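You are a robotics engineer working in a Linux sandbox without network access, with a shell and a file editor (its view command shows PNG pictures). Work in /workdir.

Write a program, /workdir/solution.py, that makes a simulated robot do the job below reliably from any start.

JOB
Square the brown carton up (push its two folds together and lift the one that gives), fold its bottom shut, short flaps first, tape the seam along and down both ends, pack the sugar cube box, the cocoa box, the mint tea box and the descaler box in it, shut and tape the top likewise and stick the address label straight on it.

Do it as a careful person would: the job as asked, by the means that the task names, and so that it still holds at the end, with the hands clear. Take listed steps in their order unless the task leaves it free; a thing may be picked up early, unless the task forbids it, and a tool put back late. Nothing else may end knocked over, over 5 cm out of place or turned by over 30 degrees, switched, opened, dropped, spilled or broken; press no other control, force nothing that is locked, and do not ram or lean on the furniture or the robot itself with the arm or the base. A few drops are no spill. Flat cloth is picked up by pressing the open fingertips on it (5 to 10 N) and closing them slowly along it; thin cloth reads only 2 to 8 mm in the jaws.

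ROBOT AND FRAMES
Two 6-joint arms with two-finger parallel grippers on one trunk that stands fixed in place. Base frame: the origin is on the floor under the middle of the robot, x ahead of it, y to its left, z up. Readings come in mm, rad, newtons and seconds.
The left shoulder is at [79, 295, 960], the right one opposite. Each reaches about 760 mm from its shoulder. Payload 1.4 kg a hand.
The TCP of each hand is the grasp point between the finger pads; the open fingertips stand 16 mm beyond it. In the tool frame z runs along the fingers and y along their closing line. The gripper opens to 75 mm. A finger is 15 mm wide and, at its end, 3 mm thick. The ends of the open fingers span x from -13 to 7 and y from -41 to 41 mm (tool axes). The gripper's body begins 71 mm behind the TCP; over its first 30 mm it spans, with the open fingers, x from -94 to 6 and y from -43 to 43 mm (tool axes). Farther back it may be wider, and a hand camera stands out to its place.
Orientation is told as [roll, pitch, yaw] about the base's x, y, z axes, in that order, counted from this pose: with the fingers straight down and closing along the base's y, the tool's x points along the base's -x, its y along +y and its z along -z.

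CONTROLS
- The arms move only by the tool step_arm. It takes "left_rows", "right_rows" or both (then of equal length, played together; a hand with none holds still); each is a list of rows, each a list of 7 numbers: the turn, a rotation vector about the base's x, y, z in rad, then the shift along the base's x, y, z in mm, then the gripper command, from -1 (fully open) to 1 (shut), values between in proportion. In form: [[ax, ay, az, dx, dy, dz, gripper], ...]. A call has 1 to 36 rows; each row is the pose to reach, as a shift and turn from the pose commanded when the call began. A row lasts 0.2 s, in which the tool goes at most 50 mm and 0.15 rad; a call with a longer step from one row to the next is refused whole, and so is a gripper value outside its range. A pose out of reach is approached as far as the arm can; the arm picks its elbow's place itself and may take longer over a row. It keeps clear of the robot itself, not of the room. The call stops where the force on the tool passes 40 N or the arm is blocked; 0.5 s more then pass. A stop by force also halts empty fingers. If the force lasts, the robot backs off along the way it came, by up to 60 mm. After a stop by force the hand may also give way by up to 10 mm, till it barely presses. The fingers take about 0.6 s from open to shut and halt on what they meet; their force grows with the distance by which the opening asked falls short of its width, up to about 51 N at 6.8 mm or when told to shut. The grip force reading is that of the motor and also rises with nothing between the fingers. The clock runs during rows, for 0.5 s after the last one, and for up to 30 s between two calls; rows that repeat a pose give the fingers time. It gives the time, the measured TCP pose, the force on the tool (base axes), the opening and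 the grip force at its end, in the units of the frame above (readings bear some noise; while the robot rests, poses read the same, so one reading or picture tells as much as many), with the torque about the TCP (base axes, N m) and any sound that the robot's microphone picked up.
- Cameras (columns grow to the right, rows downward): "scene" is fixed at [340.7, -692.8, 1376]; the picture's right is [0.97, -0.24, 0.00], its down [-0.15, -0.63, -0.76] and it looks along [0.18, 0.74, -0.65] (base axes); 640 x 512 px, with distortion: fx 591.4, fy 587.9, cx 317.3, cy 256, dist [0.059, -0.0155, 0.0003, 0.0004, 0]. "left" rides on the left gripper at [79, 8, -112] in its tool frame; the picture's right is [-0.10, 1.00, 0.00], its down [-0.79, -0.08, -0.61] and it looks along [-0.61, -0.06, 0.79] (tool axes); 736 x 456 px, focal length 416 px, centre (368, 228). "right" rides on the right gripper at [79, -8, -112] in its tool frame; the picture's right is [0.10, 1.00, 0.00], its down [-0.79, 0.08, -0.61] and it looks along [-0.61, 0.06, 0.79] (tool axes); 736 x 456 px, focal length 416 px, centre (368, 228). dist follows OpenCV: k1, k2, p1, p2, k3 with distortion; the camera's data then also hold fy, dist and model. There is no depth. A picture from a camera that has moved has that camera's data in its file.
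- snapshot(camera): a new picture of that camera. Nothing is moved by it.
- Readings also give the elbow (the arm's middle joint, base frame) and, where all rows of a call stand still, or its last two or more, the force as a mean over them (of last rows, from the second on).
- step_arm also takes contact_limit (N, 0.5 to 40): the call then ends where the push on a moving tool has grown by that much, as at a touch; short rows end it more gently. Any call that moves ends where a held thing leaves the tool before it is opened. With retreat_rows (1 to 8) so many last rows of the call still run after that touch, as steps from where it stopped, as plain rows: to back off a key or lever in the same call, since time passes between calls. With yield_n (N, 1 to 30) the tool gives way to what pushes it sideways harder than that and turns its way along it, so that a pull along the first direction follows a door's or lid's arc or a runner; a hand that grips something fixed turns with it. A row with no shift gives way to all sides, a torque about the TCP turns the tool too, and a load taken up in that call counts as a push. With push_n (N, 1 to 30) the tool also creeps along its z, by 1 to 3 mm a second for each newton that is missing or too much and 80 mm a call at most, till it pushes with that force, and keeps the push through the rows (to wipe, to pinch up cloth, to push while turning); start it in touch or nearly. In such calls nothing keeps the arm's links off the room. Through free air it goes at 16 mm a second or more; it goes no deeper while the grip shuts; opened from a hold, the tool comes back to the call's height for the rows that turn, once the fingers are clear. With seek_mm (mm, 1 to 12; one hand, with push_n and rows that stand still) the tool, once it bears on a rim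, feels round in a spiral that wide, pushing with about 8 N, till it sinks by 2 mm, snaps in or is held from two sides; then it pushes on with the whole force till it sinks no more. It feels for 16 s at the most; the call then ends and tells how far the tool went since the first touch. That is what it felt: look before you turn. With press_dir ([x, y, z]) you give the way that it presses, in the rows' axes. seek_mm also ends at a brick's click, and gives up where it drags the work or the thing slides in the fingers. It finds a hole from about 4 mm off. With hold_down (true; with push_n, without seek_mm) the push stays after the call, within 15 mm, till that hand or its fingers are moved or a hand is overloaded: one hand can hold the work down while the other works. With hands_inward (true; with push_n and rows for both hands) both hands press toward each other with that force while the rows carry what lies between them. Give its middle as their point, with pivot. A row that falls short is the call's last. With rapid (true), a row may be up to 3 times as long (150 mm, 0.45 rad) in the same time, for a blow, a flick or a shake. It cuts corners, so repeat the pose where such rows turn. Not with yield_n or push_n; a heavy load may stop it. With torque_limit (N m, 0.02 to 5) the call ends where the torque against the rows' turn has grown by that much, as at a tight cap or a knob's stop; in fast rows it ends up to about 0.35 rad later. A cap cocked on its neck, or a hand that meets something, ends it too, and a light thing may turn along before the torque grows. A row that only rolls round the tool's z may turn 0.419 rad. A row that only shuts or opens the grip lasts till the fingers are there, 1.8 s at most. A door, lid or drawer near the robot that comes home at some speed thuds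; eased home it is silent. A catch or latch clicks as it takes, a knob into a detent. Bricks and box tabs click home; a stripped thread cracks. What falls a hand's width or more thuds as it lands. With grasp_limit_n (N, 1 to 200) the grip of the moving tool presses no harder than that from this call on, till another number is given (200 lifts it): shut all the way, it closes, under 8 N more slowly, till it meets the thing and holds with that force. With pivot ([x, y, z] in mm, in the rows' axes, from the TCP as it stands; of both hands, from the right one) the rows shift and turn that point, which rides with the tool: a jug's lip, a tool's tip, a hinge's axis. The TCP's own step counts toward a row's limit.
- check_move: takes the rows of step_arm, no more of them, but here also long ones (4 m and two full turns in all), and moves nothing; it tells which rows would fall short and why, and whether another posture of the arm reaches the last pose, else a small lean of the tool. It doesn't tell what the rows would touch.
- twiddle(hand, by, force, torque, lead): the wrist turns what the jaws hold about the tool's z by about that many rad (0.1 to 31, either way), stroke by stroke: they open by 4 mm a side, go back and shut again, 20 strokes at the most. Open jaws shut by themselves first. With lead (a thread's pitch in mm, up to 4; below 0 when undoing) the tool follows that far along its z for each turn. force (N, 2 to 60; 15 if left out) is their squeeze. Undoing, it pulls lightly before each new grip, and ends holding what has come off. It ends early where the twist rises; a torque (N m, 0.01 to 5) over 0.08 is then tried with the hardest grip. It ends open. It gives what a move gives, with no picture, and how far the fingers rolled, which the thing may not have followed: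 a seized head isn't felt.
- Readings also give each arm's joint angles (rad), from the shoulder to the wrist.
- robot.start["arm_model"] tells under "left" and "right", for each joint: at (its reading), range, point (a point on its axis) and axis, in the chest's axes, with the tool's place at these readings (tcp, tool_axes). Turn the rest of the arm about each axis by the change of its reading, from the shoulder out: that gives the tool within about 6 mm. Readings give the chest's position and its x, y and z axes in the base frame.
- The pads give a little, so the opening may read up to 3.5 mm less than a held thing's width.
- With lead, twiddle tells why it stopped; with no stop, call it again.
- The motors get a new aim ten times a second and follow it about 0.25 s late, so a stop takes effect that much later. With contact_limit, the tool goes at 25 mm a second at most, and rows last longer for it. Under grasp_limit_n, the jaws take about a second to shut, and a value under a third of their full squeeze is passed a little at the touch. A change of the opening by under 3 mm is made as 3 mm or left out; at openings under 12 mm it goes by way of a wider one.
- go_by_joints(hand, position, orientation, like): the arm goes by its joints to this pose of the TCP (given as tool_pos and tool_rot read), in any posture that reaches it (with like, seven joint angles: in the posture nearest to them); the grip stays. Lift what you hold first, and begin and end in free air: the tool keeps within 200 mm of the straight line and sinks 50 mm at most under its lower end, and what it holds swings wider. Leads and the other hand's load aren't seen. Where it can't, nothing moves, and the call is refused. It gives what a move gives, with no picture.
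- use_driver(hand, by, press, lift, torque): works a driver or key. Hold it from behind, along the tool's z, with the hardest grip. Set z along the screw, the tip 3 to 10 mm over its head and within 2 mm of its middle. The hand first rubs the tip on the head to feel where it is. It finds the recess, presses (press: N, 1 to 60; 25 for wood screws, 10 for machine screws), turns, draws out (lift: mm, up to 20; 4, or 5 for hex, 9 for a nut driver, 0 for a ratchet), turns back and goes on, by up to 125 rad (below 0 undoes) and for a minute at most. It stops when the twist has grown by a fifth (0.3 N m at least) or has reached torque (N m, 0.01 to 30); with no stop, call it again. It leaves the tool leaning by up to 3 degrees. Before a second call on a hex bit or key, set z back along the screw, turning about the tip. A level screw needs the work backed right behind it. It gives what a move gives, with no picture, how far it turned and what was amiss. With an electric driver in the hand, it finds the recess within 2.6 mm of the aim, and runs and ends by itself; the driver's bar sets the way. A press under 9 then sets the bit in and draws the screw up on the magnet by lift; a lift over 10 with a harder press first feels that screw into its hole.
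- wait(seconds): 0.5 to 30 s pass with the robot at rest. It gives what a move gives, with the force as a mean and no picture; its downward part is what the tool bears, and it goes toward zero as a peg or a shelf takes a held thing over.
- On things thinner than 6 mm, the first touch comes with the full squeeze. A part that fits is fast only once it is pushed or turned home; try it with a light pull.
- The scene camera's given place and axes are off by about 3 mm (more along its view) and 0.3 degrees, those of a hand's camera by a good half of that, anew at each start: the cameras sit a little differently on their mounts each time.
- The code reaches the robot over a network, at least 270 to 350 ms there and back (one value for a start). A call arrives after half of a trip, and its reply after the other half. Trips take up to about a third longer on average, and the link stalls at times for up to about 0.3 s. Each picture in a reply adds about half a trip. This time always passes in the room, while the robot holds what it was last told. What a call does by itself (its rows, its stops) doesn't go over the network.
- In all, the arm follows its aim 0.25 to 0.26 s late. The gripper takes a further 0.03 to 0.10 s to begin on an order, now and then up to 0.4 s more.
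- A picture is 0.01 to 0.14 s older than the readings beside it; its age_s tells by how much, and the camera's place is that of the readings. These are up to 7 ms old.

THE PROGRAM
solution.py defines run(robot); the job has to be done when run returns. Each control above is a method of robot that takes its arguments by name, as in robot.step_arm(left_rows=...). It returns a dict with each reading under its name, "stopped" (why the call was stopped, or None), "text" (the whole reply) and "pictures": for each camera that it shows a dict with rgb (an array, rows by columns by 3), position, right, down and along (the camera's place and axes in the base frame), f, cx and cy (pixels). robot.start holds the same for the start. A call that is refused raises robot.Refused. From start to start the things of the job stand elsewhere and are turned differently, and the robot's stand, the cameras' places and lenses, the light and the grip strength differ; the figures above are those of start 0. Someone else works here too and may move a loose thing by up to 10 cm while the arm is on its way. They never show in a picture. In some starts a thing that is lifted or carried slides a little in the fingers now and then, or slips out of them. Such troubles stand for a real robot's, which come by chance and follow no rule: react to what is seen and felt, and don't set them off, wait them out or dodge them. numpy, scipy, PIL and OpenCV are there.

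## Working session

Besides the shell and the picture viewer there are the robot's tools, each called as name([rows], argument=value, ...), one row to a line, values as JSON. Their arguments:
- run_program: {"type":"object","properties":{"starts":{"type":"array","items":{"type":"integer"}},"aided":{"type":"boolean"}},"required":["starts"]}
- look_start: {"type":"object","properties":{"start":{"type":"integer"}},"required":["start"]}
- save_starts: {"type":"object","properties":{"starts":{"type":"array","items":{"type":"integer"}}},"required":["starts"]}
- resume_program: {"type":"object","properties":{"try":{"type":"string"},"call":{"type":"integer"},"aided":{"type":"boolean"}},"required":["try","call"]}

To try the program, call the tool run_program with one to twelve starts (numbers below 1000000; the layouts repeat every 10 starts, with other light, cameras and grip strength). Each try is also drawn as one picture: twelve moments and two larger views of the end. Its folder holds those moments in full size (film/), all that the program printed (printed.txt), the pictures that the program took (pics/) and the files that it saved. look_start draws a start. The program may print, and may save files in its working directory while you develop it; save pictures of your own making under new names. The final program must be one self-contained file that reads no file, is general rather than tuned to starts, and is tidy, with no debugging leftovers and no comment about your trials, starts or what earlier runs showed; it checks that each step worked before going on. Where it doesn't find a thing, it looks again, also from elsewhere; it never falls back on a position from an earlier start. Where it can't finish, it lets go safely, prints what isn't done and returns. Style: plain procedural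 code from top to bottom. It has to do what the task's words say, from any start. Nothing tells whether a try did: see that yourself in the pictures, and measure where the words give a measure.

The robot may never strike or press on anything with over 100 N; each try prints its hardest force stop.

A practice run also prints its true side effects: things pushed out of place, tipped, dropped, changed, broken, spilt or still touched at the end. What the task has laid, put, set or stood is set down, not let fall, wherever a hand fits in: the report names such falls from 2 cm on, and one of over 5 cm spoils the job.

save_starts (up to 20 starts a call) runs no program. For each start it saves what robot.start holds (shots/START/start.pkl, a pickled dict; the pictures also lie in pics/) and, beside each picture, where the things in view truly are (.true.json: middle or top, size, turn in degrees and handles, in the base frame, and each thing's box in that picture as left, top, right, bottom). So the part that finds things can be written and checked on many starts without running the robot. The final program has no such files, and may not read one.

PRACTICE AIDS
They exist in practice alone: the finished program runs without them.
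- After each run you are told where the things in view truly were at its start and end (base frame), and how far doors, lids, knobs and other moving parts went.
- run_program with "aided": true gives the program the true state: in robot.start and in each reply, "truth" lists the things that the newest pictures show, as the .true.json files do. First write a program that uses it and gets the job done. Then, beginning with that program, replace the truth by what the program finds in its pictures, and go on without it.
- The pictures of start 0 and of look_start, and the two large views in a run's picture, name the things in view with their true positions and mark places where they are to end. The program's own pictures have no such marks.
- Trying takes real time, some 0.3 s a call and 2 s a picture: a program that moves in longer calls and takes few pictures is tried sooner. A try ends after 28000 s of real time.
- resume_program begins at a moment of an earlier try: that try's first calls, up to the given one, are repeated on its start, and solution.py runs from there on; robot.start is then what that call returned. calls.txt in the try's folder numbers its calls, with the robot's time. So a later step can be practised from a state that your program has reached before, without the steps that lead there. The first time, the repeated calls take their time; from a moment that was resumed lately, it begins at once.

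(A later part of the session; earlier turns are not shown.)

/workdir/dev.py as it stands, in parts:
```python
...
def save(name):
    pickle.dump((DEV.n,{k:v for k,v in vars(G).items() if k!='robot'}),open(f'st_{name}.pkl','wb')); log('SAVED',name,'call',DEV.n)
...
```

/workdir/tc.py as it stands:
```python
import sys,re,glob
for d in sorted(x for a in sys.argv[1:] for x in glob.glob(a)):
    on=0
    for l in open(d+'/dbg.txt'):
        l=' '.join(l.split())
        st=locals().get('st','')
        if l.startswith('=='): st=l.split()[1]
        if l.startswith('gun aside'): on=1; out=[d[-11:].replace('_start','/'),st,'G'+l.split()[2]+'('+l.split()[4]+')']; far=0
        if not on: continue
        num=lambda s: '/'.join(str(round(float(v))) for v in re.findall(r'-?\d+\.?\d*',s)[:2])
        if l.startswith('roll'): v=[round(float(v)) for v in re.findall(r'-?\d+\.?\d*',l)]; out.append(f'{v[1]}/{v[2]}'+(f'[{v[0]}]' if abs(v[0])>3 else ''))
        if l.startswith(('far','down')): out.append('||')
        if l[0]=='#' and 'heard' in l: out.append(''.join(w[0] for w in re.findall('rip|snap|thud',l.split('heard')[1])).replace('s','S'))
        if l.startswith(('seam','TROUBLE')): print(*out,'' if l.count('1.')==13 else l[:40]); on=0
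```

```bash
cd /workdir; python3 tc.py 'runs/126*' | sed -E 's/ -?[0-9]+\/[0-9]+ /./g;s/\.-?[0-9]+\/[0-9]+ /../g;s/\.-?[0-9]+\/[0-9]+\././g' | cut -c1-230; grep -H -e TROUBLE -e 'out of reach' runs/126*/dbg.txt | sed 's/runs.126_start//;s/.dbg.txt//;s/approached as far as the arm can//' | tr -s ' ' | cut -c1-330
```

```text
126/50 9 G7(14.5) r.rr.-119/46..r.r.r.r r.rr.rr..95/59[4] 100/59[4].|| 122/40[4] rr 110/22[-4].r.|| 110/8[4] S 110/12[4] 
126/50 21 G5(14.6) r.rr.r -114/56[5].r.r.r.rr.r.rr.r.93/60[4] 100/61[4].|| 122/38[5] r.r..|| 110/7[5] 111/9[4] S 114/11[4] 
126/51 9 G7(14.7) r.rr -113/34[-4].-114/47.r.r.r.r.rr 16/58[-5] rr.rr..94/59[6] 102/60[6]..||.r.||..S.
126/52 9 G3(13.9) r.rr.r.r -59/61[-7] r.r.r rr.r.rr..102/60[7] 118/52[4] ||.rr.||..S.
126/52 21 G-16(14.6) r.rr.-115/50.r.r.r.r.rr 19/61[-4] rr 50/59[-4] rr 80/58[-5].93/60[5] 101/60[4].124/37[-6] || 125/36[6] rr.r..||.S.
126/53 9 G-10(13.8) r.rr.-116/48.r.r.r.r.r.rr.rr 76/56[-4].89/58[7] r..||.r 107/16[-8] 107/7[-4] || 107/3[6].S.TROUBLE a move was cut short (out of rea
126/53 9 G-2(15.6) r.rr..r.r -68/60[-5] r.r.r.rr.rr..93/59[6] 100/60[5].|| 124/40[4] rr 109/20[-6]..||..S 112/11[4] 
126/54 9 G-3(16.9) r.rr..r -66/59[-4] r.r.r.rr.rr..93/63[4].|| 123/38[6] rr 110/21[-4] r..||.110/10[4] S.
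126/54 21 G-3(16.4) r.rr.r -72/58[-5] r.r.rr.r.rr..92/62[5].|| 121/43[6] r.r.Sr 113/0[-4] || S 
126/55 9 G6(13.8) r.rr.-109/48..r.r.r.rr 19/56[-6] rr.rr..92/55[5] 98/55[6]..||.r 112/20[-4]..||..S.
126/55 9 G8(13.5) r -110/2[-5] rr -109/32[-5].-110/46..r -67/60[-5] r.r.rr 17/57[-4] rr 49/55[-4] r 77/54[-4] r.88/55[6] 96/56[5].r.|| 125/38[6] rr.||..S.
126/55 21 G7(14.2) r.rr.-108/46.-100/57.r..r.r.r.rr 19/56[-5] rr 48/53[-6] rr 78/54[-4].90/55[5] 93/55[4] 97/55[4].||.rr.|| r..S.
126/56 9 G4(15.1) r.rr..r..r.r.r.rr 18/56[-5] rr 49/57[-4] rr..90/58[6] 96/59[4]..||.rr..r.|| 112/8[5].S.
126/56 21 G4(14.0) r.rr.-117/47.r.r.r.r.rr.rr 49/59[-4] rr 78/59[-4].91/60[5] 95/60[4]..r.||.rr..r.||..S.
126/58 9 G3(12.8) r.rr.-117/41.r.-111/58.r.r.r.rrr.r.rr..r.||.r 110/17[-4] r..||..S.
126/58 21 G2(12.9) r.rr.r..r.r.r.rrr.r.rr..r..120/44[-4] || 121/40[6] r.r..||..S.
126/59 9 G4(16.8) r.rr -114/33[-4]..r.r.r.rr 18/54[-4] rr.rr.102/56.121/34[-5] || 122/42[7] rr..r.||..S.
126/59 21 G2(14.2) r.r.r.r..r.r.rr 18/56[-5] rr.rr..r 98/56[5] 105/56[4] 121/41[-5] || 123/39[6] rr..r.|| r..S.
50:#430 t=1105 L [225.9 157.6 952. ] e=[-38.5 29.4 88.9] F=[ 3.1 -1.3 1.6] w=0.0; ["left hand out of reach, : row 7 (row 7: the arm would meet the robot's body; short by 8.0 mm and 0.017 rad)"]
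50:TROUBLE a move was cut short (out of reach) [('fold_short', 1012), ('travel', 302)]
51:TROUBLE the tape did not run off in one piece [('tape', 1169)]
51:TROUBLE a move was cut short (stopped in row 6 (right hand): the held thing left the tool; the commanded pose is now the measured one) [('tape', 1166), ('run_gun', 1138), ('travel', 302)]
51:TROUBLE the tape gun is not to be seen [('recover', 1297), ('find', 584)]
51:TROUBLE the tape gun is not to be seen [('recover', 1297), ('find', 584)]
53:#199 t=568 R [ 466.1 -517.7 778.1] e=[ 7.3 -4.4 6.4] F=[-0.3 0.1 0.1] w=49.7; ["right hand out of reach, : row 1 (row 1: the arm can't take that pose from this posture; short by 0.0 mm and 0.052 rad)"]
53:TROUBLE a move was cut short (out of reach) [('turn_gun', 1065), ('carry_gun', 1057), ('lay', 746), ('grip', 215)]
53:#277 t=746 R [ 480.2 -517.3 777.3] e=[ 8.4 -1.1 5.2] F=[-0.1 0.2 -0.3] w=49.7; ["right hand out of reach, : row 1 (row 1: the arm can't take that pose from this posture; short by 0.0 mm and 0.07 rad)"]
53:TROUBLE a move was cut short (out of reach) [('tape', 1166), ('lay', 746), ('grip', 215)]
53:#429 t=1164 R [ 431.9 -169. 964.5] e=[-0.1 -2.2 -0.9] F=[-5. -2. -1.] w=0.0; ['right hand out of reach, : row 23 (row 23: the arm would meet the other arm; short by 4.0 mm and 0.0 rad)']
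53:TROUBLE a move was cut short (out of reach) [('splay', 986), ('travel', 302)]
53:#439 t=1195 R [ 432.5 -170.3 967.7] e=[ 0.7 -3.9 2.3] F=[-3. -2.1 0.7] w=0.0; ['right hand out of reach, : row 20 (row 20: the arm would meet the other arm; short by 5.0 mm and 0.017 rad)']
53:TROUBLE a move was cut short (out of reach) [('splay', 986), ('travel', 302)]
53:#449 t=1226 R [ 429.7 -171.9 967. ] e=[-2. -5.5 1.6] F=[-4.3 -1.3 -1.7] w=0.0; ['right hand out of reach, : row 19 (row 19: the arm would meet the other arm; short by 6.0 mm and 0.017 rad)']
53:TROUBLE a move was cut short (out of reach) [('splay', 986), ('travel', 302)]
53:#459 t=1258 R [ 433.8 -170.1 967.5] e=[ 1.7 -3.5 2. ] F=[2.2 1.5 3.7] w=0.0; ['right hand out of reach, : row 20 (row 20: the arm would meet the other arm; short by 5.0 mm and 0.017 rad)']
53:TROUBLE a move was cut short (out of reach) [('splay', 986), ('travel', 302)]
55:TROUBLE a move was cut short (stopped in row 2 (right hand): the force on the tool passed its limit at 40 N (the readings are from after the stop); the commanded pose is now the measured one) [('open_folds', 831), ('take_folds', 796), ('settle', 214)]
55:TROUBLE the tape did not run off in one piece [('tape', 1169)]
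56:TROUBLE the sugar cube box is not where it was [('pack', 1217), ('take_box', 1197), ('spot', 588)]
57:TROUBLE the fingers missed the folds [('open_folds', 831), ('take_folds', 806), ('check_folds', 809)]
57:TROUBLE the fingers missed the folds [('open_folds', 835), ('check_folds', 809)]
57:TROUBLE the carton stayed flat []
57:TROUBLE a move was cut short (stopped in row 3 (left hand): the force on the tool passed its limit at 40 N (the readings are from after the stop); the commanded pose is now the measured one) [('open_folds', 839), ('move', 202)]
59:TROUBLE the fingers missed the folds [('open_folds', 831), ('take_folds', 806), ('check_folds', 809)]
59:TROUBLE the fingers missed the folds [('open_folds', 831), ('take_folds', 806), ('check_folds', 809)]
```

```bash
cd /workdir && python3 tc.py 'runs/126_start5[15]'| cut -c1-420; sed -n '/TROUBLE the tape did not/,$p' runs/126_start51/dbg.txt | tr -s ' ' | cut -c1-220 | head -42; ls runs/126_start51/film
```

```text
126/51 9 G7(14.7) r -114/3 rr -113/34[-4] -114/38 -114/40 -114/45 -114/47 -109/57 r -91/62 r -76/60 r -51/59 r -21/60 rr 16/58[-5] rr 48/59 rr 79/58 88/59 94/59[6] 102/60[6] 107/60 119/51 || 122/40 r 113/23 113/15 112/7 || 113/7 113/10 S 114/11 
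126/55 9 G6(13.8) r -109/4 rr -108/32 -109/38 -110/44 -109/48 -103/57 -80/60 r -69/58 r -44/58 r -16/58 rr 19/56[-6] rr 50/55 rr 80/54 86/54 92/55[5] 98/55[6] 105/55 119/50 || 126/38 r 112/20[-4] 111/12 112/6 || 112/7 113/10 S 114/9 
126/55 9 G8(13.5) r -110/2[-5] rr -109/32[-5] -109/37 -110/39 -110/45 -110/46 -107/53 -78/62 r -67/60[-5] r -47/59 r -19/59 rr 17/57[-4] rr 49/55[-4] r 77/54[-4] r 83/55 88/55[6] 96/56[5] 100/56 105/55 109/55 r 121/48 || 125/38[6] rr 115/19 114/11 114/6 || 116/5 116/8 S 119/9 
126/55 21 G7(14.2) r -109/4 rr -108/33 -109/37 -110/42 -108/46 -102/54 -102/53 -102/54 -100/57 -100/56 r -99/57 -85/60 r -74/58 r -49/57 r -18/57 rr 19/56[-5] rr 48/53[-6] rr 78/54[-4] 87/56 90/55[5] 93/55[4] 97/55[4] 102/56 108/55 123/43 || 125/36 rr 119/20 119/11 118/7 || r 119/10 120/8 S 123/11 
TROUBLE the tape did not run off in one piece [('tape', 1169)]
 carton ['scene'] [0. 0.] [-0. 0.] seen 1.00 agree 0.94 doubt 0.3 cover 52055
 carton ['scene'] [ 0.5 -5.5] [ 3.3 -0.1] seen 1.00 agree 0.94 doubt 0.3 cover 52053
 SEE carton [493. -98. 877.] 145 sk 87 [90 90 90 90 0 0 0 0]
 locate cocoa box ['scene'] [ 0. 0. -0.] seen 0.75 agree 1.00 fill 0.82 doubt 0.9
 SEE cocoa box [397. 316. 770.] 10 err [ 1.3 -2.3 0. ] -0.6
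 locate mint tea box ['scene'] [-0. -0.3 0. ] seen 0.87 agree 1.00 fill 0.97 doubt 1.2
 SEE mint tea box [542. 223. 770.] 27 err [ 0.3 -2.5 0. ] -0.6
 locate descaler box ['scene'] [-0. -0. -0.] seen 0.61 agree 1.00 fill 0.95 doubt 1.2
 SEE descaler box [550. 330. 765.] -5 err [ 1.1 -2.7 0. ] -0.8
 locate sugar cube box ['scene'] [ 0.2 -0.3 -0. ] seen 0.70 agree 1.00 fill 0.97 doubt 1.1
 SEE sugar cube box [406. 215. 768.] -25 err [ 2.2 -0.7 0. ] -0.3
 locate label ['scene'] [-0. -0. -0.] seen 1.00 agree 1.00 fill 0.89 doubt 0.7
 SEE label [647. 281. 825.] 2 err [ 1.2 -1.1 0. ] 0.8
 best of rated 1.00 @23 place_for_taping.<locals>.ratings
 best of rated 1.00 @1 shove_postures.<locals>.<lambda>
 best of rated 1.00 @1 shove_postures.<locals>.on_the_way
 best of rated 0.93 @7 shove_postures.<locals>.<lambda>
 best of rated 0.71 @7 shove_postures.<locals>.on_the_way
 route left 1 9 lack 1 
#270 t=744 L [364.3 -21.7 887.2] e=[-0.7 -2.3 -1.3] F=[-0.5 2.2 0.5] w=0.0; 
#271 t=750 R [ 604.6 -193.1 887.9] e=[ 1.4 0.8 -0.7] F=[-5.5 0.1 -0.1] w=0.0; 
 carton ['scene'] [-0.5 0.7] [-0.2 -0. ] seen 0.48 agree 0.79 doubt 0.4 cover 15104
 SEE carton [493. -98. 877.] 144 sk 87 [90 90 90 90 0 0 0 0] err [0.5 0. 0.6] 0.1 true sk 87 [90 99 90 98 0 0 0 0] tilt 0
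#273 t=752 L [377.8 -28.9 885.9] e=[-1.1 0.4 -2.6] F=[-2.2 3.6 1.6] w=0.0; R [ 587.8 -184. 874.6] e=[ -1.7 0.1 -14. ] F=[ 3.6 -2.8 -3.2] w=0.0; 
#274 t=753 L [379.1 -29.6 888.2] e=[ 0.2 -0.3 -0.3] F=[-2.2 1.8 1.1] w=0.0; R [ 588.1 -183.6 886.6] e=[-1.4 0.4 -1.9] F=[ 4.4 -1.2 -2.1] w=0.0; 
#275 t=754 R [ 589.3 -183.4 890.9] e=[-0.1 0.7 2.4] F=[ 3.9 -0.6 -1. ] w=0.0; 
#276 t=756 R [ 589.7 -184.5 885.9] e=[ 0.4 -0.5 -2.6] F=[ 0.9 0.1 -0.7] w=0.0; 
#277 t=759 L [387.7 -36.9 891.8] e=[-10.3 19.9 -18.4] F=[-7.1 8.5 -1. ] w=0.0; R [ 578.1 -177.2 889.9] e=[ 25.8 -23.1 2. ] F=[ 8. -3.7 -0.8] w=0.0; 
#278 t=762 L [389.8 -17. 890.8] e=[ -8.5 21.6 -22.1] F=[-3.3 1.2 0.1] w=0.0; R [ 570.9 -172.1 889.2] e=[ 26.2 -24.8 0.1] F=[ 7.5 -4.4 -0.5] w=0.0; 
#279 t=765 L [370.2 4. 887.7] e=[ 1.9 0.4 -0.7] F=[ 3.3 -2. -0.8] w=0.0; R [ 595.4 -192.2 899.4] e=[ 1.9 -2.8 10.9] F=[-7.5 3.7 -0.8] w=0.0; 
 route left 0 9 lack 2 
#280 t=771 L [ 236.1 520.2 1001.1] e=[-0.1 1.6 -1.7] F=[-0.2 -0.6 -1.4] w=0.0; 
#281 t=777 R [ 232.4 -529.1 1015.2] e=[-1.6 -0.6 5.7] F=[ 1.8 -2.2 2. ] w=0.0; 
 carton ['scene'] [ 3.5 -2.9] [ 0.2 -0. ] seen 1.00 agree 0.93 doubt 0.3 cover 51150
 SEE carton [493. -88. 877.] 140 sk 87 [90 90 90 90 0 0 0 0]
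#283 t=780 R [ 428.6 -388. 969.9] e=[-1.6 0.5 8.5] F=[-4.6 1.1 -1.7] w=74.9; 
 locate tape gun ['right'] [ 9.2 2.7 -0. ] seen 0.93 agree 0.94 fill 0.97 doubt 0.2
 SEE tape gun [ 656. -305. 779.] 51 err [5.2 1.8 0. ] 0.8
#285 t=785 R [ 514. -435.2 851.8] e=[ 3.8 -3.4 9.8] F=[-5.2 2.2 0.5] w=49.9; 
#286 t=787 R [ 513.4 -436.1 792.6] e=[ 3.1 -4.3 8.6] F=[0.1 1.3 2.7] w=49.9; 
#287 t=788 R [ 509.4 -432. 782. ] e=[-1.3 -0.1 -1.9] F=[-4.2 1. -0.8] w=49.9; 
00_0s.png
01_33s.png
02_87s.png
03_159s.png
04_255s.png
05_370s.png
06_457s.png
07_509s.png
08_594s.png
09_733s.png
10_810s.png
11_874s.png
```

```bash
cd /workdir && sed -n '/^#287 /,$p' runs/126_start51/dbg.txt | tr -s ' ' | cut -c1-330 | head -14; cat runs/126_start51/printed.txt | tail -8; sed -n '288,296p' runs/126_start51/calls.txt | cut -c1-300; python3 - <<'EOF'
from PIL import Image
ims=[Image.open(f'/workdir/runs/126_start51/film/{n}.png').convert('RGB') for n in('09_733s','10_810s')]
W=Image.new('RGB',(sum(i.size[0] for i in ims),ims[0].size[1])); x=0
for i in ims: W.paste(i,(x,0)); x+=i.size[0]
W.save('/workdir/tmp/m.png'); print(W.size)
EOF
```

```text
#287 t=788 R [ 509.4 -432. 782. ] e=[-1.3 -0.1 -1.9] F=[-4.2 1. -0.8] w=49.9; 
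#288 t=790 R [ 511.7 -432.5 783.6] e=[ 1.1 -0.6 -0.4] F=[ 1.5 -0.7 0.8] w=49.9; 
#289 t=791 R [ 512. -433. 774.2] e=[ 1.4 -1.1 2.2] F=[ 2.1 -1.6 1.9] w=49.9; 
#290 t=792 R [ 510.4 -431.4 770.3] e=[-0.2 0.5 -1.7] F=[ 1.2 -0.3 1. ] w=49.9; 
#291 t=794 R [ 509.6 -432.1 770.5] e=[-1.1 -0.2 -1.4] F=[-5.3 1.7 1.3] w=49.9; 
#292 t=795 R [ 511.2 -431.7 770.8] e=[ 0.5 0.2 -1.2] F=[-4.8 2.7 0.6] w=49.9; 
#293 t=797 R [ 510.9 -431.6 771.3] e=[ 0.2 0.3 -0.7] F=[-1.8 0. 0.9] w=21.8; 
#294 t=799 R [ 510.3 -430.4 808.9] e=[-0.4 1.7 -3.1] F=[ 3.8 -1.2 -7. ] w=21.8; 
 route right 1 4 lack 0 
#295 t=802 R [ 559.9 -388.2 1050.2] e=[ -74.6 -212.9 -138.9] F=[-0.6 -0.7 0.3] w=0.0; ['heard: thud, thud', 'stopped in row 6 (right hand): the held thing left the tool; the commanded pose is now the measured one']
TROUBLE a move was cut short (stopped in row 6 (right hand): the held thing left the tool; the commanded pose is now the measured one) [('tape', 1166), ('run_gun', 1138), ('travel', 302)]
#296 t=804 R [ 559.8 -388.7 1050.2] e=[-0.1 -0.5 0. ] F=[-3. -0.3 -0.1] w=0.0; 
#297 t=805 R [ 559.6 -389.7 1050.2] e=[-0.2 -1. -0. ] F=[0.8 0.7 0.9] w=0.0; 
#298 t=806 R [ 541.4 -382.3 1086.7] e=[ 1.4 -0.1 -3.3] F=[ 0.6 -0.4 -1.5] w=0.0; 
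Could not tape the seam: the tape did not run off in one piece.
Could not tape the seam: a move was cut short (stopped in row 6 (right hand): the held thing left the tool; the commanded pose is now the measured one).
Could not tape the seam: the tape gun is not to be seen.
Could not tape the seam: the tape gun is not to be seen.
288 789.7 s step_arm
289 791.2 s step_arm
290 792.5 s step_arm
291 793.7 s step_arm
292 795.0 s step_arm
293 797.0 s step_arm
294 798.9 s step_arm
295 802.5 s step_arm
296 803.5 s go_by_joints
(1280, 400)
```

View /workdir/tmp/m.png

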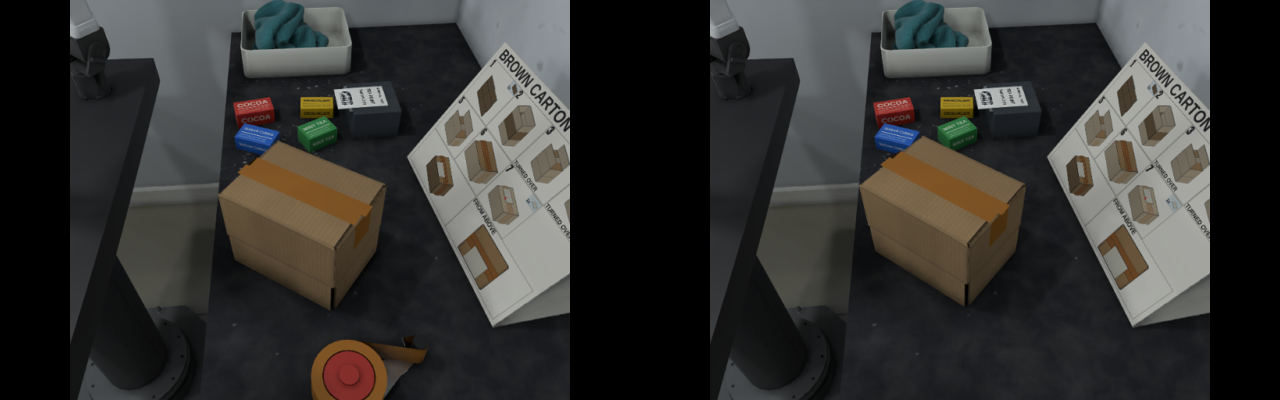

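```bash
cd /workdir && grep -B14 'TROUBLE the tape did not' runs/126_start51/dbg.txt | grep '^#' | cut -c1-100 | tail -3; grep 'SAVED 8 ' runs/126_start51/dbg.txt; sed -n '/^== 2 /,/^== 3 /p' runs/126_start57/dbg.txt | tr -s ' ' | grep -v -e 'best of rated 1.00' -e locate -e 'fold_lean' -e 'SEE [a-z]* [bct]' -e 'SEE label' -e 'lack 0' -e '^ carton'| sed 's/ F=[^]]*]//g;s/ w=0.0;//g' | cut -c1-170 | head -120
```

```text
#263 t=724 R [ 507.5 -435.6  772.9] e=[ 6.4 -1.   0.8] F=[-0.5 -0.4  1.8] w=49.9; 
#264 t=726 R [ 501.2 -431.9  834.3] e=[-0.5  2.9 -7.7] F=[ 1.6 -0.2 -1.8] w=49.9; 
#265 t=730 R [ 234.1 -530.6 1008.3] e=[-0.4 -1.9 -1.5] F=[ 4.4 -4.1  2.3] w=49.9; 
SAVED 8 call 192
== 2 open the carton 21s 11:50:36
 best of rated -0.04 @4 take_folds.<locals>.<lambda>
#63 t=136 L [566.5 85.6 850.2] e=[ 0.2 0. -0.1] 
#64 t=140 R [ 514.2 -304.1 855.4] e=[-0.2 0.6 2.4] 
 SEE carton [ 514. -107. 756.] 82 sk 2 [0 0 0 0 0 0 0 0] err [-3. 0.4 -0.2] 0.2 true sk 2 [0 0 0 0 0 0 0 0] tilt 0
#66 t=143 L [565.3 85.3 777.1] e=[-1. -0.3 1.9] R [ 514.1 -304.4 778.6] e=[-0.4 0.3 1.5] 
#67 t=145 L [563.9 85.2 771.4] e=[-2.6 -0.3 -4.1] R [ 513.3 -304.4 777.3] e=[-1.3 0.3 0.2] 
#68 t=146 L [565.3 85.3 772.4] e=[-1.2 -0.3 -3. ] 
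#69 t=147 L [568.2 86.2 774.6] e=[ 1.9 0.6 -0.7] 
#70 t=150 L [569.4 84.6 767.9] e=[ 3.3 0. 18.7] R [ 514.3 -303.6 765.3] e=[-0.2 0.1 10.3] 
 table 7.706877169422228 10.992769040050346 0.4 0.2
#71 t=151 L [568.5 87.6 767.8] e=[13.3 -4.3 17.5] R [ 516.7 -303.9 772.3] e=[ 2.1 -0.2 -1.7] 
#72 t=153 R [ 513.5 -303.8 771.7] e=[-1.2 -0.1 -2.3] 
#73 t=154 R [ 512.6 -302.8 772.7] e=[-2.1 0.9 -1.4] 
#74 t=155 R [ 513. -302.8 773.4] e=[-1.7 0.9 -0.7] 
#75 t=158 L [562.9 72.9 769.3] e=[13.1 6.3 12. ] R [ 516.7 -289.2 777. ] e=[ 1.4 -8.7 -0.3] 
 contact 3.204591619272671
#76 t=160 L [565.2 81.2 768.7] e=[ 7.1 -1.3 12.5] R [ 518. -304.9 774.2] e=[ 3.8 -0.3 3.5] 
#77 t=163 L [561.2 68.7 769.9] e=[11.3 1.9 12.6] R [ 514.9 -287.6 774.2] e=[-0.5 -7. 0.1] 
 contact 0.4284755529343389
#78 t=164 L [553.7 55.1 770.4] e=[12.2 3.5 11.7] R [ 514.4 -274.4 776.5] e=[-0.2 -9.6 -1.2] 
 folds 317.90942617004174
TROUBLE the fingers missed the folds [('open_folds', 831), ('take_folds', 806), ('check_folds', 809)]
#79 t=166 L [556.2 56.8 771. ] e=[1.9 1.8 0.3] R [ 517.8 -275.7 782.5] e=[ 3.5 -1. 6.1] 
#80 t=167 L [541.4 81.4 800.7] e=[-2. 1.9 -6.2] 
#81 t=169 R [ 505.4 -293.2 816.2] e=[ 1.3 -0.1 0. ] 
 route left 1 3 lack 1 
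#82 t=175 L [ 232.2 523.4 1007. ] e=[ 1. -0.9 2.8] 
#83 t=180 R [ 118.4 -567.4 1003.7] e=[-4. -2.4 3.6] 
 SEE carton [515. -89. 756.] 84 sk 2 [0 0 0 0 0 0 0 0]
 best of rated -0.23 @4 take_folds.<locals>.<lambda>
#86 t=192 L [519.6 109.4 852.6] e=[ 2.8 -0.3 2.4] 
#87 t=196 R [ 482.4 -279.4 857. ] e=[4.4 2.9 3.2] 
 SEE carton [515. -89. 756.] 83 sk 2 [0 0 0 0 0 0 0 0] err [-3.2 0. -0.2] 0.1 true sk 2 [0 0 0 0 0 0 0 0] tilt 0
#89 t=200 L [526.9 105.2 799.1] e=[10.4 -5. 24.3] R [ 479.2 -281.6 783.9] e=[1.1 0.7 6. ] 
#90 t=201 L [522.8 93.5 794.4] e=[ 6.1 -17.3 19.9] R [ 477.3 -282.4 775.6] e=[-1.1 -0.1 -2.4] 
#91 t=202 L [517.7 102.8 773. ] e=[ 0.8 -7.4 -2.1] R [ 479.2 -282.7 778.3] e=[ 0.9 -0.3 0.5] 
#92 t=203 L [518. 104. 773.9] e=[ 1.1 -6.1 -1.2] 
#93 t=206 L [521.3 100.8 768.5] e=[ 4.6 -8.6 19.7] R [ 477.5 -280.9 763.9] e=[-1. 0.6 10. ] 
 table 8.749472276684452 9.734444285907733 0.4 0.0
#94 t=208 L [520.3 101.7 768.5] e=[ 14.4 -14.7 15. ] R [ 479.2 -280.9 771.2] e=[ 0.7 0.5 -2.4] 
#95 t=209 R [ 478.8 -281.5 771.4] e=[ 0.3 -0.2 -2.3] 
#96 t=210 R [ 478.5 -280.7 774.2] e=[0.1 0.7 0.5] 
#97 t=213 L [519.8 97.8 768.5] e=[18. 5.2 8.1] R [ 476.3 -263.1 776.3] e=[-3.2 -3.6 -0.7] 
 contact 2.9466775942803913
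#98 t=215 L [521.2 103. 767.6] e=[12.5 -3.7 8.9] R [ 476.5 -283.1 772.1] e=[-1.7 -0.8 1.5] 
#99 t=217 L [519.6 98.4 767.9] e=[17.9 6. 7.4] R [ 478.1 -262. 775.9] e=[-1.4 -2.2 1.8] 
 contact 2.610281453287868
#100 t=220 L [521.7 102.9 767.3] e=[13.1 -3.8 8.6] R [ 478.8 -283.7 770.9] e=[ 0.7 -1.4 2.8] 
#101 t=222 L [519.5 98.8 767.5] e=[17.8 6.4 7. ] R [ 475.5 -262.4 771.1] e=[-4. -2.6 -0.3] 
 contact -2.153550812682555
#102 t=224 L [521.4 103. 767.2] e=[12.7 -3.6 8.4] R [ 478.2 -283.5 774. ] e=[-0. -1.2 3.7] 
#103 t=227 L [519.7 99. 767.4] e=[17.9 6.7 6.8] R [ 480.8 -261.8 776.1] e=[ 1.4 -2. 2.5] 
 contact 2.8656225227367162
#104 t=229 L [521.9 104.2 767.1] e=[13.3 -2.4 8.4] R [ 479.2 -282.8 770.7] e=[ 1. -0.5 3.4] 
#105 t=232 L [518.3 97.1 767.2] e=[23.9 18.7 4.5] R [ 478.9 -260.2 774.1] e=[ -0.4 -15.4 -0.6] 
 folds 346.5145481847658
#106 t=234 L [472.5 40.5 767.2] e=[12.3 15.5 -6.6] R [ 475. -186.1 798.4] e=[ 0.2 -0. 3. ] 
 folds 208.465422075146
TROUBLE the fingers missed the folds [('open_folds', 835), ('check_folds', 809)]
#107 t=235 L [471.7 44.5 766. ] e=[-1.4 3.8 -1.3] R [ 475.8 -185.1 802.5] e=[0.8 1. 4.1] 
#108 t=237 L [449.1 86.1 768.5] e=[-19.1 15. -31.9] 
#109 t=239 R [ 474.4 -214.2 833.7] e=[-0.6 -0.3 -0. ] 
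#110 t=245 L [211.2 522.9 988.1] e=[-21.7 -2.3 -16.8] 
#111 t=249 R [ 120.5 -566.2 1001.4] e=[-1.9 -1. 1.3] 
 SEE carton [506. -62. 755.] 89 sk 2 [0 0 0 0 0 0 0 0]
 best of rated -0.05 @6 take_folds.<locals>.<lambda>
#114 t=261 L [447.6 156.6 816.4] e=[-18.2 22.7 -34. ] 
#115 t=266 R [ 468.7 -259.2 856.5] e=[ 3.7 -1.1 2.6] 
 SEE carton [506. -63. 756.] 89 sk 2 [0 0 0 0 0 0 0 0] err [-3.4 0.4 -0.3] 0.1 true sk 2 [0 0 0 0 0 0 0 0] tilt 0
#117 t=269 L [460.7 151.6 760. ] e=[ -4.4 17.4 -14.6] R [ 465.5 -258.2 783.6] e=[ 0.5 -0.1 5.7] 
#118 t=270 L [458.2 140.6 763.6] e=[ -6.9 5.7 -10.9] R [ 464.5 -257.2 776.8] e=[-0.6 1. -1. ] 
#119 t=271 L [458.2 136.1 766. ] e=[-7. 0.8 -8.3] R [ 464. -258.2 775.6] e=[-1.3 -0.1 -2.4] 
#120 t=272 L [460. 135.5 768. ] e=[-5.1 0.2 -6.3] R [ 464.3 -257.9 775.5] e=[-0.9 0.3 -2.4] 
#121 t=275 L [460.8 135. 759.1] e=[-4.3 0.6 9.5] R [ 465.6 -256.9 763.5] e=[0.5 0.2 9.6] 
 table -0.009875782754228624 7.352565109771585 0.55 0.0
#122 t=277 L [460.8 135.2 760.2] e=[ 9.4 -6. 15.8] R [ 467.1 -258.3 770.6] e=[ 2. -1.2 -0.6] 
#123 t=278 R [ 463. -256.7 769.3] e=[-2.4 0.4 -2. ] 
#124 t=279 R [ 463.5 -257.1 770.3] e=[-1.8 0.1 -1. ] 
#125 t=280 R [ 464.3 -257. 771.8] e=[-0.9 0.2 0.5] 
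#126 t=283 L [459. 123.8 761.2] e=[7.9 4.8 9.4] R [ 463.7 -244.1 773.1] e=[-0.2 -8.6 -1.5] 
 contact 2.0403581774713855
#127 t=285 L [461.2 127.1 760.7] e=[ 5.3 -5. 11.6] R [ 467.9 -259.8 772.7] e=[ 3.1 -1.8 3.5] 
#128 t=288 L [459.2 120.8 760.6] e=[8.1 1.8 8.8] R [ 467.7 -247. 773. ] e=[ 4.1 -11.7 0.5] 
 contact 1.9689138988058348
#129 t=290 L [461. 124.5 760.3] e=[ 5. -7.7 11.2] R [ 467.2 -258.6 771.1] e=[ 2.3 -0.6 3.9] 
#130 t=292 L [459. 120.4 760.8] e=[7.9 1.3 8.9] R [ 465.9 -246.6 770.5] e=[ 2.2 -11.3 -0. ] 
 contact -0.5359334057390237
#131 t=294 L [459. 119.6 760.8] e=[13.2 13.5 6. ] R [ 466.1 -244.7 770.6] e=[ 4.2 -24.1 -3.9] 
 folds 352.1098735600965
#132 t=296 L [456.8 116.1 760.5] e=[39.4 62.1 -9.7] R [ 467.9 -239.8 772.4] e=[ 17.2 -79.8 -24.2] 
 folds 343.4790868837941
#133 t=299 L [458. 115.8 761.2] e=[40.6 61.8 -8.9] R [ 469.1 -237.5 810.1] e=[ 19.7 -78.5 -21.6] 
 folds 343.7603387869235
#134 t=301 L [459.8 120.1 760.9] e=[15.6 17.3 5.4] R [ 470.4 -233.8 845.1] e=[ 9.2 -40.7 -4.6] 
 folds 351.6288327621712
#135 t=305 L [461. 123. 760.2] e=[ 5.1 -9.3 11.2] R [ 467.9 -250.6 772.1] e=[ 2.9 -0.6 4.8] 
#136 t=308 L [450.7 153.5 841.4] e=[-6.2 -2.4 -8.3] R [ 467.6 -265.6 858.2] e=[ 2.8 -0.6 1. ] 
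TROUBLE the carton stayed flat []
#137 t=310 L [445.7 153.4 834. ] e=[-4.9 0.1 -7.5] R [ 473.4 -266.7 864.1] e=[ 6. -1.1 5.9] 
#138 t=311 L [424.1 171.1 868.7] e=[-4.5 -0.1 -7.7] 
#139 t=313 R [ 469.4 -282.7 899.9] e=[ 2.1 -1.7 -0.6] 
#140 t=317 L [ 234. 520.9 1001.1] e=[ 2.9 -3.8 -3.2] 
#141 t=321 R [ 121.7 -569.4 1004.3] e=[-0.7 -4.7 4.3] 
 SEE carton [511. -65. 755.] 89 sk 2 [0 0 0 0 0 0 0 0]
 best of rated 0.09 @4 take_folds.<locals>.<lambda>
#144 t=333 L [465.4 132.3 843.4] e=[-7. -1. -6.3] 
#145 t=338 R [ 477.7 -259.4 859.9] e=[8.8 0.8 6.1] 
 SEE carton [512. -65. 756.] 88 sk 2 [0 0 0 0 0 0 0 0] err [-3. 0.3 -0.2] 0.1 true sk 2 [0 0 0 0 0 0 0 0] tilt 0
#147 t=341 L [469.6 129.5 772.2] e=[-2.6 -3.9 -2.3] R [ 474.3 -258.9 783. ] e=[5.3 1.3 5.2] 
#148 t=342 L [471. 132.6 772.7] e=[-1.1 -0.7 -1.8] R [ 468.9 -259.6 775.8] e=[-0.6 0.8 -2.1] 
#149 t=343 L [470.6 132.7 772.5] e=[-1.6 -0.6 -2.1] R [ 470.1 -261.1 777.9] e=[ 0.6 -0.7 0. ] 
#150 t=345 L [470.8 133.3 772.6] e=[-1.4 0. -2. ] 
#151 t=347 L [482.7 126.3 763.2] e=[11.2 -6.1 14.3] R [ 469.8 -259.2 763.5] e=[0.4 0.2 9.7] 
 table 4.368872071304256 8.357035087755994 0.5 0.0
#152 t=349 L [472. 130.4 762.4] e=[12.8 -8.7 13. ] R [ 468.4 -260.2 769.2] e=[-1.1 -0.8 -3.1] 
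#153 t=350 R [ 469.8 -259.4 771.8] e=[ 0.3 -0.1 -0.5] 
#154 t=352 L [466.5 123.3 762.6] e=[7.8 6.7 5.6] R [ 470.2 -245.6 775.6] e=[ 1.8 -7.9 -0. ] 
 contact 3.5544671688584515
#155 t=355 L [467.3 128.3 761.5] e=[ 3.7 -1.6 7.1] R [ 472.9 -260.8 772.2] e=[ 3.8 -0.5 3.5] 
```

```bash
cd /workdir && cat > op.sh <<'EOF'
sed -n '/^== 2 /,/^== 3 /p' runs/$1/dbg.txt | tr -s ' ' | grep -v -e 'best of rated 1.00' -e locate -e 'fold_lean' -e 'SEE [a-z]* [bct]' -e 'SEE label' -e 'lack 0' -e '^ carton'| sed 's/ F=[^]]*]//g;s/ w=0.0;//g' | cut -c1-170
EOF
sh op.sh 126_start59 | head -48; echo; sh op.sh 126_start55 | head -12; for s in 0 1 2 3 4 5 6 8 9; do echo 5$s $(sh op.sh 126_start5$s | grep -e '^ table' -e '^ skid' -e 'best of' -e '^ folds' -e '^ contact' | sed -E 's/(\.[0-9][0-9])[0-9]+/\1/g; s/best of rated//; s/.<locals>[^ ]*//' | cut -c1-90); done
```

```text
== 2 open the carton 20s 11:50:50
#63 t=124 L [474. 78.6 853.7] e=[-0.1 -1. 1.2] 
#64 t=127 R [ 421.1 -309.7 852.5] e=[ 2.1 1.5 -0.2] 
 SEE carton [ 451. -117. 756.] 83 sk 2 [0 0 0 0 0 0 0 0] err [ 4.4 1. -0.2] 0.2 true sk 2 [0 0 0 0 0 0 0 0] tilt 0
#66 t=130 L [473.6 77.8 779.4] e=[-0.5 -1.9 2. ] R [ 419.2 -310. 777.6] e=[0.1 1.2 0.8] 
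#67 t=131 L [472.7 80.1 775.5] e=[-1.5 0.5 -2. ] 
#68 t=133 L [474.6 80.2 778.2] e=[0.4 0.6 0.7] 
#69 t=135 L [474.4 78.5 760.2] e=[ 0.4 -0.2 12.7] R [ 419.8 -310.2 764.8] e=[0.7 0. 9.6] 
 table -2.251783430611562 10.788582770562725 0.0 0.25
#70 t=137 L [474.7 79.5 760.4] e=[ 3.2 -5.3 12.3] R [ 417.7 -309.7 771.3] e=[-1.6 0.5 -2.2] 
#71 t=138 R [ 419.9 -310.4 773.8] e=[ 0.8 -0.2 0.2] 
#72 t=141 L [472. 63.8 762.2] e=[3.9 1.5 7.7] R [ 420.3 -289.6 776.8] e=[0.6 0. 0.2] 
 contact 3.6917214440491257
#73 t=143 L [476.9 72.7 761.1] e=[ 5.7 -3. 9.1] R [ 419.5 -309.4 774.3] e=[0.6 1.8 4.5] 
#74 t=145 L [475.7 64. 761.5] e=[7.8 1.8 6.9] R [ 420.5 -291.3 775.6] e=[ 0.9 -1.7 2.7] 
 contact 2.4755118761922343
#75 t=148 L [477.6 68.7 760.5] e=[ 6.3 -7.2 8.6] R [ 421. -310.7 771.3] e=[2.2 0.6 4.1] 
#76 t=150 L [476.1 63.3 760.6] e=[8.2 1. 6.1] R [ 421.7 -289.7 772.8] e=[2.2 0. 2.4] 
 contact -0.29393062148825244
#77 t=152 L [471.1 50.4 760.5] e=[6.8 1.1 3.3] R [ 418.7 -275.3 775.3] e=[-0.1 1.1 1.4] 
 folds 314.99125374410994
TROUBLE the fingers missed the folds [('open_folds', 831), ('take_folds', 806), ('check_folds', 809)]
#78 t=153 L [472.1 53. 759.8] e=[ 0.7 2.7 -0.8] R [ 417.1 -275.1 775.7] e=[-1.7 0.2 0.4] 
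#79 t=154 L [476.9 75.8 794.3] e=[ 1.6 2. -4.5] 
#80 t=156 R [ 404.6 -292.9 815.2] e=[-1.7 0.4 0.6] 
#81 t=161 L [ 236. 536. 1005.5] e=[ 1. 2. -0.8] 
#82 t=164 R [ 235.6 -540.7 1014. ] e=[-1.2 -1. 1.9] 
 SEE carton [ 448. -136. 756.] 83 sk 2 [0 0 0 0 0 0 0 0] err [ 4.3 0.8 -0.1] -0.0 true sk 2 [0 0 0 0 0 0 0 0] tilt 0
#85 t=174 L [469.8 58.8 854.2] e=[-0.7 -2.3 1.7] 
#86 t=176 R [ 414.6 -327.6 853.2] e=[1.5 1.3 2.1] 
 SEE carton [ 448. -136. 756.] 83 sk 2 [0 0 0 0 0 0 0 0] err [ 4.3 1.3 -0.4] 0.1 true sk 2 [0 0 0 0 0 0 0 0] tilt 0
#88 t=179 L [470.2 59.2 778.5] e=[-0.3 -2. 1.1] R [ 414. -328.3 776.8] e=[0.8 0.6 1.6] 
#89 t=180 L [469.8 60.8 776.8] e=[-0.7 -0.3 -0.7] R [ 414.1 -328.5 775.9] e=[0.9 0.4 0.7] 
#90 t=183 L [469.4 58.6 760.2] e=[-1.1 -1.7 12.9] R [ 413.3 -327.6 764.1] e=[-0. 0.3 8.5] 
 table -2.083312640220525 12.68232537086732 0.0 0.45
#91 t=185 L [469.5 60.2 759.8] e=[ 1.6 -6.3 11.9] R [ 411.9 -328.7 772.1] e=[-1.4 -0.8 -1.8] 
#92 t=186 R [ 414.1 -328.4 773.6] e=[ 0.8 -0.5 -0.2] 
#93 t=189 L [470.5 45.8 761.2] e=[6.1 1.9 6.5] R [ 413.7 -306.7 778.2] e=[1.1 0.4 2.1] 
 contact 4.644637522451239
#94 t=191 L [471.2 51.9 760.2] e=[ 3.6 -5.6 8.2] R [ 414.5 -328.8 772.3] e=[1.4 0.2 3.2] 
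#95 t=194 L [471.3 46. 762.1] e=[7. 2.1 7.4] R [ 415.2 -308.3 774.1] e=[ 2.8 -1.2 2.8] 
 contact 0.713478412602587
#96 t=195 L [468.2 34.5 762.7] e=[7.4 3.7 5. ] R [ 411. -291.6 775.2] e=[0.6 1.9 1. ] 
 folds 316.5667248393702
TROUBLE the fingers missed the folds [('open_folds', 831), ('take_folds', 806), ('check_folds', 809)]
#97 t=196 L [467.7 36.7 760.9] e=[-0.9 2.2 -1.8] R [ 409.1 -291.3 774.7] e=[-2. 0.4 -0.6] 
#98 t=198 L [472.2 62.4 793. ] e=[-0.3 4.5 -7.9] 
#99 t=200 R [ 391.2 -307.5 813. ] e=[0.5 0.3 1.1] 

== 2 open the carton 23s 11:50:47
 skid [ 533. -189.9] [ 533. -189.9] [106. 82.]
 best of rated -0.13 @4 take_folds.<locals>.<lambda>
#63 t=132 L [483.4 1.7 852.2] e=[0.5 0.2 1.2] 
#64 t=136 R [ 591.3 -379.4 853.4] e=[ 2.4 -2.1 2.3] 
 SEE carton [ 533. -191. 756.] 106 sk 2 [0 0 0 0 0 0 0 0] err [ 4.2 -0.6 -0.1] -0.3 true sk 2 [0 0 0 0 0 0 0 0] tilt 0
#66 t=139 L [482.2 2.4 775.2] e=[-0.7 0.9 -0.9] R [ 593.9 -377.1 783.5] e=[5.1 0.2 8.5] 
#67 t=141 R [ 595.5 -375.5 779.9] e=[6.8 1.8 5. ] 
#68 t=142 L [483.1 0.5 775.5] e=[ 0.2 -1. -0.5] R [ 595.2 -377.2 779.4] e=[6.5 0.2 4.5] 
#69 t=143 R [ 593.9 -377.2 779.5] e=[5.1 0.1 4.5] 
#70 t=146 L [483.9 0.3 759.1] e=[ 0.9 -0.2 10.1] R [ 594.2 -368.9 772.4] e=[ 5.6 7.7 16.9] 
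 table -1.854919308834896 15.405766738478297 0.30000000000000004 0.45
50 table -0.02 10.57 0.25 0.15 contact 1.81 contact 0.34 folds 357.07 folds 349.04 folds 345.73 folds 346.84
51 table 2.46 10.54 0.30 0.15 contact 6.87 contact -0.79 folds 358.59 folds 348.65 folds 344.56 folds 348.29
52 0.89 @45 square_place table 1.42 10.92 0.0 0.25 contact 6.10 contact -4.39 contact -0.47 folds 359.17 folds 350.56 folds 346.38 folds 348.07
53 0.56 @48 square_place 0.10 @4 take_folds table 6.52 10.38 0.45 0.25 contact 0.32 folds 359.70 folds 350.66 folds 345.97 folds 348.33
54 0.39 @48 square_place 0.98 @3 take_folds table -0.98 9.48 0.0 0.25 contact 0.70 folds 360.13 folds 352.53 folds 349.89 folds 349.33
55 skid [ 533. -189.9] [ 533. -189.9] [106. 82.] -0.13 @4 take_folds table -1.85 15.40 0.30 0.45 contact -0.00 folds 358.30 table -3.79 15.54 0.15 0.65 contact 2.76 contact 3.00 contact -2.17 contact -3.71 folds 356.65 folds 345.98 folds 343.83 folds 347.59
56 0.95 @9 square_place skid [432.1 -86.4] [432.1 -86.4] [109.5 90. ] 0.95 @9 take_folds table 0.04 9.20 0.0 0.5 contact -2.02 folds 359.43 0.98 @3 take_folds table 0.90 10.70 0.0 0.1 contact 1.49 contact -0.80 folds 356.47 folds 350.13 folds 346.87 folds 346.21
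58 0.65 @9 square_place skid [441.9 -77.7] [441.9 -77.7] [104.4 90. ] 0.45 @2 take_folds table 3.22 8.19 0.35 0.1 contact -0.21 folds 363.31 table -0.52 17.28 0.0 0.75 contact 1.15 contact -2.72 contact -0.15 folds 363.73 folds 358.02 folds 353.98 folds 354.96
59 table -2.25 10.78 0.0 0.25 contact 3.69 contact 2.47 contact -0.29 folds 314.99 table -2.08 12.68 0.0 0.45 contact 4.64 contact 0.71 folds 316.56 table -1.73 10.33 0.0 0.35 contact 1.54 contact -1.28 contact 0.11 folds 361.68 folds 354.86 folds 351.42 folds 350.00
```

```bash
cd /workdir && ls -lt --time-style=+%H:%M . tmp | head -70 | awk '{print $6,$5,$7}' | column -c 200; ls runs | sed 's/_start/:/' | tr '\n' ' ' | tail -c 700
```

```text
059:2 060:2 061:2 062:2 063:2 064:2 065:2 066:2 067:2 068:2 069:2 070:2 071:2 072:2 073:2 074:2 075:2 076:2 077:2 078:2 079:2 080:10 080:11 080:12 080:13 080:14 080:15 080:16 080:17 080:18 080:19 083:10 083:17 084:12 085:12 086:12 087:12 088:12 089:12 090:12 091:12 092:12 093:12 094:12 095:12 096:23 096:24 096:25 096:27 097:25 098:25 099:25 100:24 101:24 102:24 103:30 103:31 103:32 103:33 103:34 103:35 103:36 103:37 103:38 103:39 104:37 105:32 106:32 107:37 108:32 109:35 110:40 110:41 110:42 110:43 110:44 110:45 110:46 110:47 110:48 110:49 111:44 112:45 113:44 114:44 115:44 116:44 117:45 121:47 122:47 123:47 124:47 125:47 126:50 126:51 126:52 126:53 126:54 126:55 126:56 126:57 126:58 126:59 bash: column: command not found
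```

```bash
cd /workdir && ls -t . | head -40 | tr '\n' ' '; echo; ls -t tmp | head -40 | tr '\n' ' '; echo; for r in 111_start44 112_start45 113_start44 114_start44 115_start44; do echo "--- $r"; grep -v '^#' runs/$r/dbg.txt | grep -v -e '^  carton' -e route -e 'best of' -e locate -e SEE | tr -s ' ' | cut -c1-150 | head -14; done
```

```text
op.sh runs solution.py exp.py steps.py tmp an.py tc.py dry.py dev.py exp_std.py tr.sh sight.py core.py shots rate.py steps_keep.py op2.py t.py op.py tp.py big.py exp_job.py main.py t2.py dryall.sh runner.py brief.sh ed.py maps.py mk.sh old zoom.py pics.sh last.sh mont.py pics start0 
m.png d1.txt d2.txt e5.py e4.py g2.py e3.py g1.py e2.py e1.py steps_before_gun.py v.py rt.py dall.txt dry job_old1.py layouts.pkl m2.png mask_right.png mask_left.png cal1.pkl scenes2.png scenes1.png scenes0.png 
--- 111_start44
CASE 110_start44/st_1 1.763324958071067
== 2 open the carton 1s 10:13:47
 table 0.6706749731352257 2.429694794264204 0.0 0.0
 folds 362.03082529627056
 folds 353.00613466825604
 peek {'right wall': (2.0, 755.0), 'left wall': (2.0, 758.0), 'back wall': (178.0, 761.0)} [405.0, -53.0, 752.0]
 peek {'right wall': (2.0, 762.0), 'left wall': (2.0, 760.0), 'back wall': (178.0, 768.0)} [406.0, -53.0, 755.0]
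 peek {'right wall': (2.0, 773.0), 'left wall': (2.0, 763.0), 'back wall': (178.0, 778.0)} [406.0, -52.0, 759.0]
 peek {'right wall': (2.0, 786.0), 'left wall': (2.0, 766.0), 'back wall': (178.0, 789.0)} [406.0, -52.0, 763.0]
 folds 351.70865708538196
 folds 359.11841634078354
TROUBLE the carton stayed flat []
 table 0.583323515622352 4.52932228691361 0.0 0.0
 folds 360.8108697334027
--- 112_start45
CASE 110_start45/st_1 1.9280570412417712
== 2 open the carton 1s 10:17:03
 skid [ 527.9 -188.6] [ 527.9 -188.6] [106.2 90. ]
 table -3.9351755860130933 6.600914958706873 0.1 0.25
 folds 358.71533451954554
 table -4.691403106709611 10.883954120516742 0.0 0.75
 folds 357.973057636419
 folds 347.05961690419525
 peek {'left wall': (2.0, 758.0), 'back wall': (178.0, 761.0)} [527.0, -115.0, 752.0]
 peek {'left wall': (2.0, 760.0), 'back wall': (178.0, 766.0)} [527.0, -116.0, 754.0]
 peek {'left wall': (2.0, 763.0), 'back wall': (178.0, 776.0)} [526.0, -116.0, 758.0]
 peek {'left wall': (16.8, 777.0), 'back wall': (163.2, 799.0)} [526.0, -116.0, 752.0]
 folds 344.0739550650701
 folds 347.6453504347992
--- 113_start44
CASE 110_start44/st_1 1.763324958071067
 table 0.6704776449851462 2.404818986006207 0.0 0.0
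 folds 360.83678925003596
Traceback (most recent call last):
 File "solution.py", line 1349, in run
 case=min(found,key=unlike); load(robot,case); log('CASE',case,unlike(case)); first=int(case.split('_')[-1])+1; last=found[case]; hook(case)
 ~~~~^^^^^^
 File "solution.py", line 1367, in hook
 move(12,hold=1,**lifted(0,force)); move(5,hold=1,**lifted(20,force)); peek()
 ~~~~^^
 File "solution.py", line 1362, in peek
 log(' peek',*a,t['brown carton left wall']['now'],t['brown carton back wall']['centre'][2],t['brown carton']['centre'][2],'tilts %.1f %.1f'%(tilt('le
 ~^^^^^^^^^^^^^^^^
KeyError: 'brown carton'
--- 114_start44
CASE 110_start44/st_1 1.763324958071067
 table 0.9159655210769291 2.305272205445613 0.0 0.0
 folds 361.3767406303977
 peek 178.0 774.0 tilts 29.7 2.6 z 2.6 20.5
 peek -0.04 178.0 775.0 tilts 29.7 0.6 z 2.6 22.9
 peek -0.08 178.0 775.0 tilts 29.7 -1.9 z 2.6 22.7
 peek -0.12 178.0 775.0 tilts 29.7 -4.2 z 3.0 22.4
 peek -0.16 178.0 776.0 tilts 29.7 -6.6 z 3.0 23.2
 peek -0.2 178.0 776.0 tilts 29.7 -9.0 z 3.0 22.5
 peek -0.25 178.0 775.0 tilts 29.7 -11.7 z 3.0 22.0
 peek -0.1 178.0 774.0 tilts 29.7 -3.8 z 3.0 20.4
 peek 0 178.0 774.0 tilts 29.7 2.1 z 3.0 21.1
 peek 0.05 178.0 774.0 tilts 29.7 4.8 z 3.0 21.1
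 peek 0.1 178.0 775.0 tilts 29.7 7.7 z 3.0 22.0
--- 115_start44
CASE 110_start44/st_1 1.763324958071067
 table 0.4900784516100458 6.593768002497182 0.0 0.25
 folds 359.4859219792612
 table at 0.29376800249718205
 contact 6 6 6.2
 trial 6.2 8:2.0/765/13 11:2.0/766/14 14:2.0/766/13 17:2.0/765/13 20:2.0/765/13 22:2.0/765/13 rest 2.0
 contact 12 12 13.1
 contact 12 10.9 11.7
 trial 11.7 8:2.0/765/18 11:2.0/765/19 14:4.4/767/18 rest 2.0
 contact 7.5 7.5 7.9
 trial 7.9 8:2.0/765/14 11:2.0/765/14 14:2.0/765/14 17:2.0/765/14 20:2.0/764/13 22:2.0/764/13 rest 2.0
 contact 10.5 10.5 10.5
 trial 10.5 8:2.0/765/17 11:4.2/767/17 rest 2.0
 contact 9 9 9.2
```

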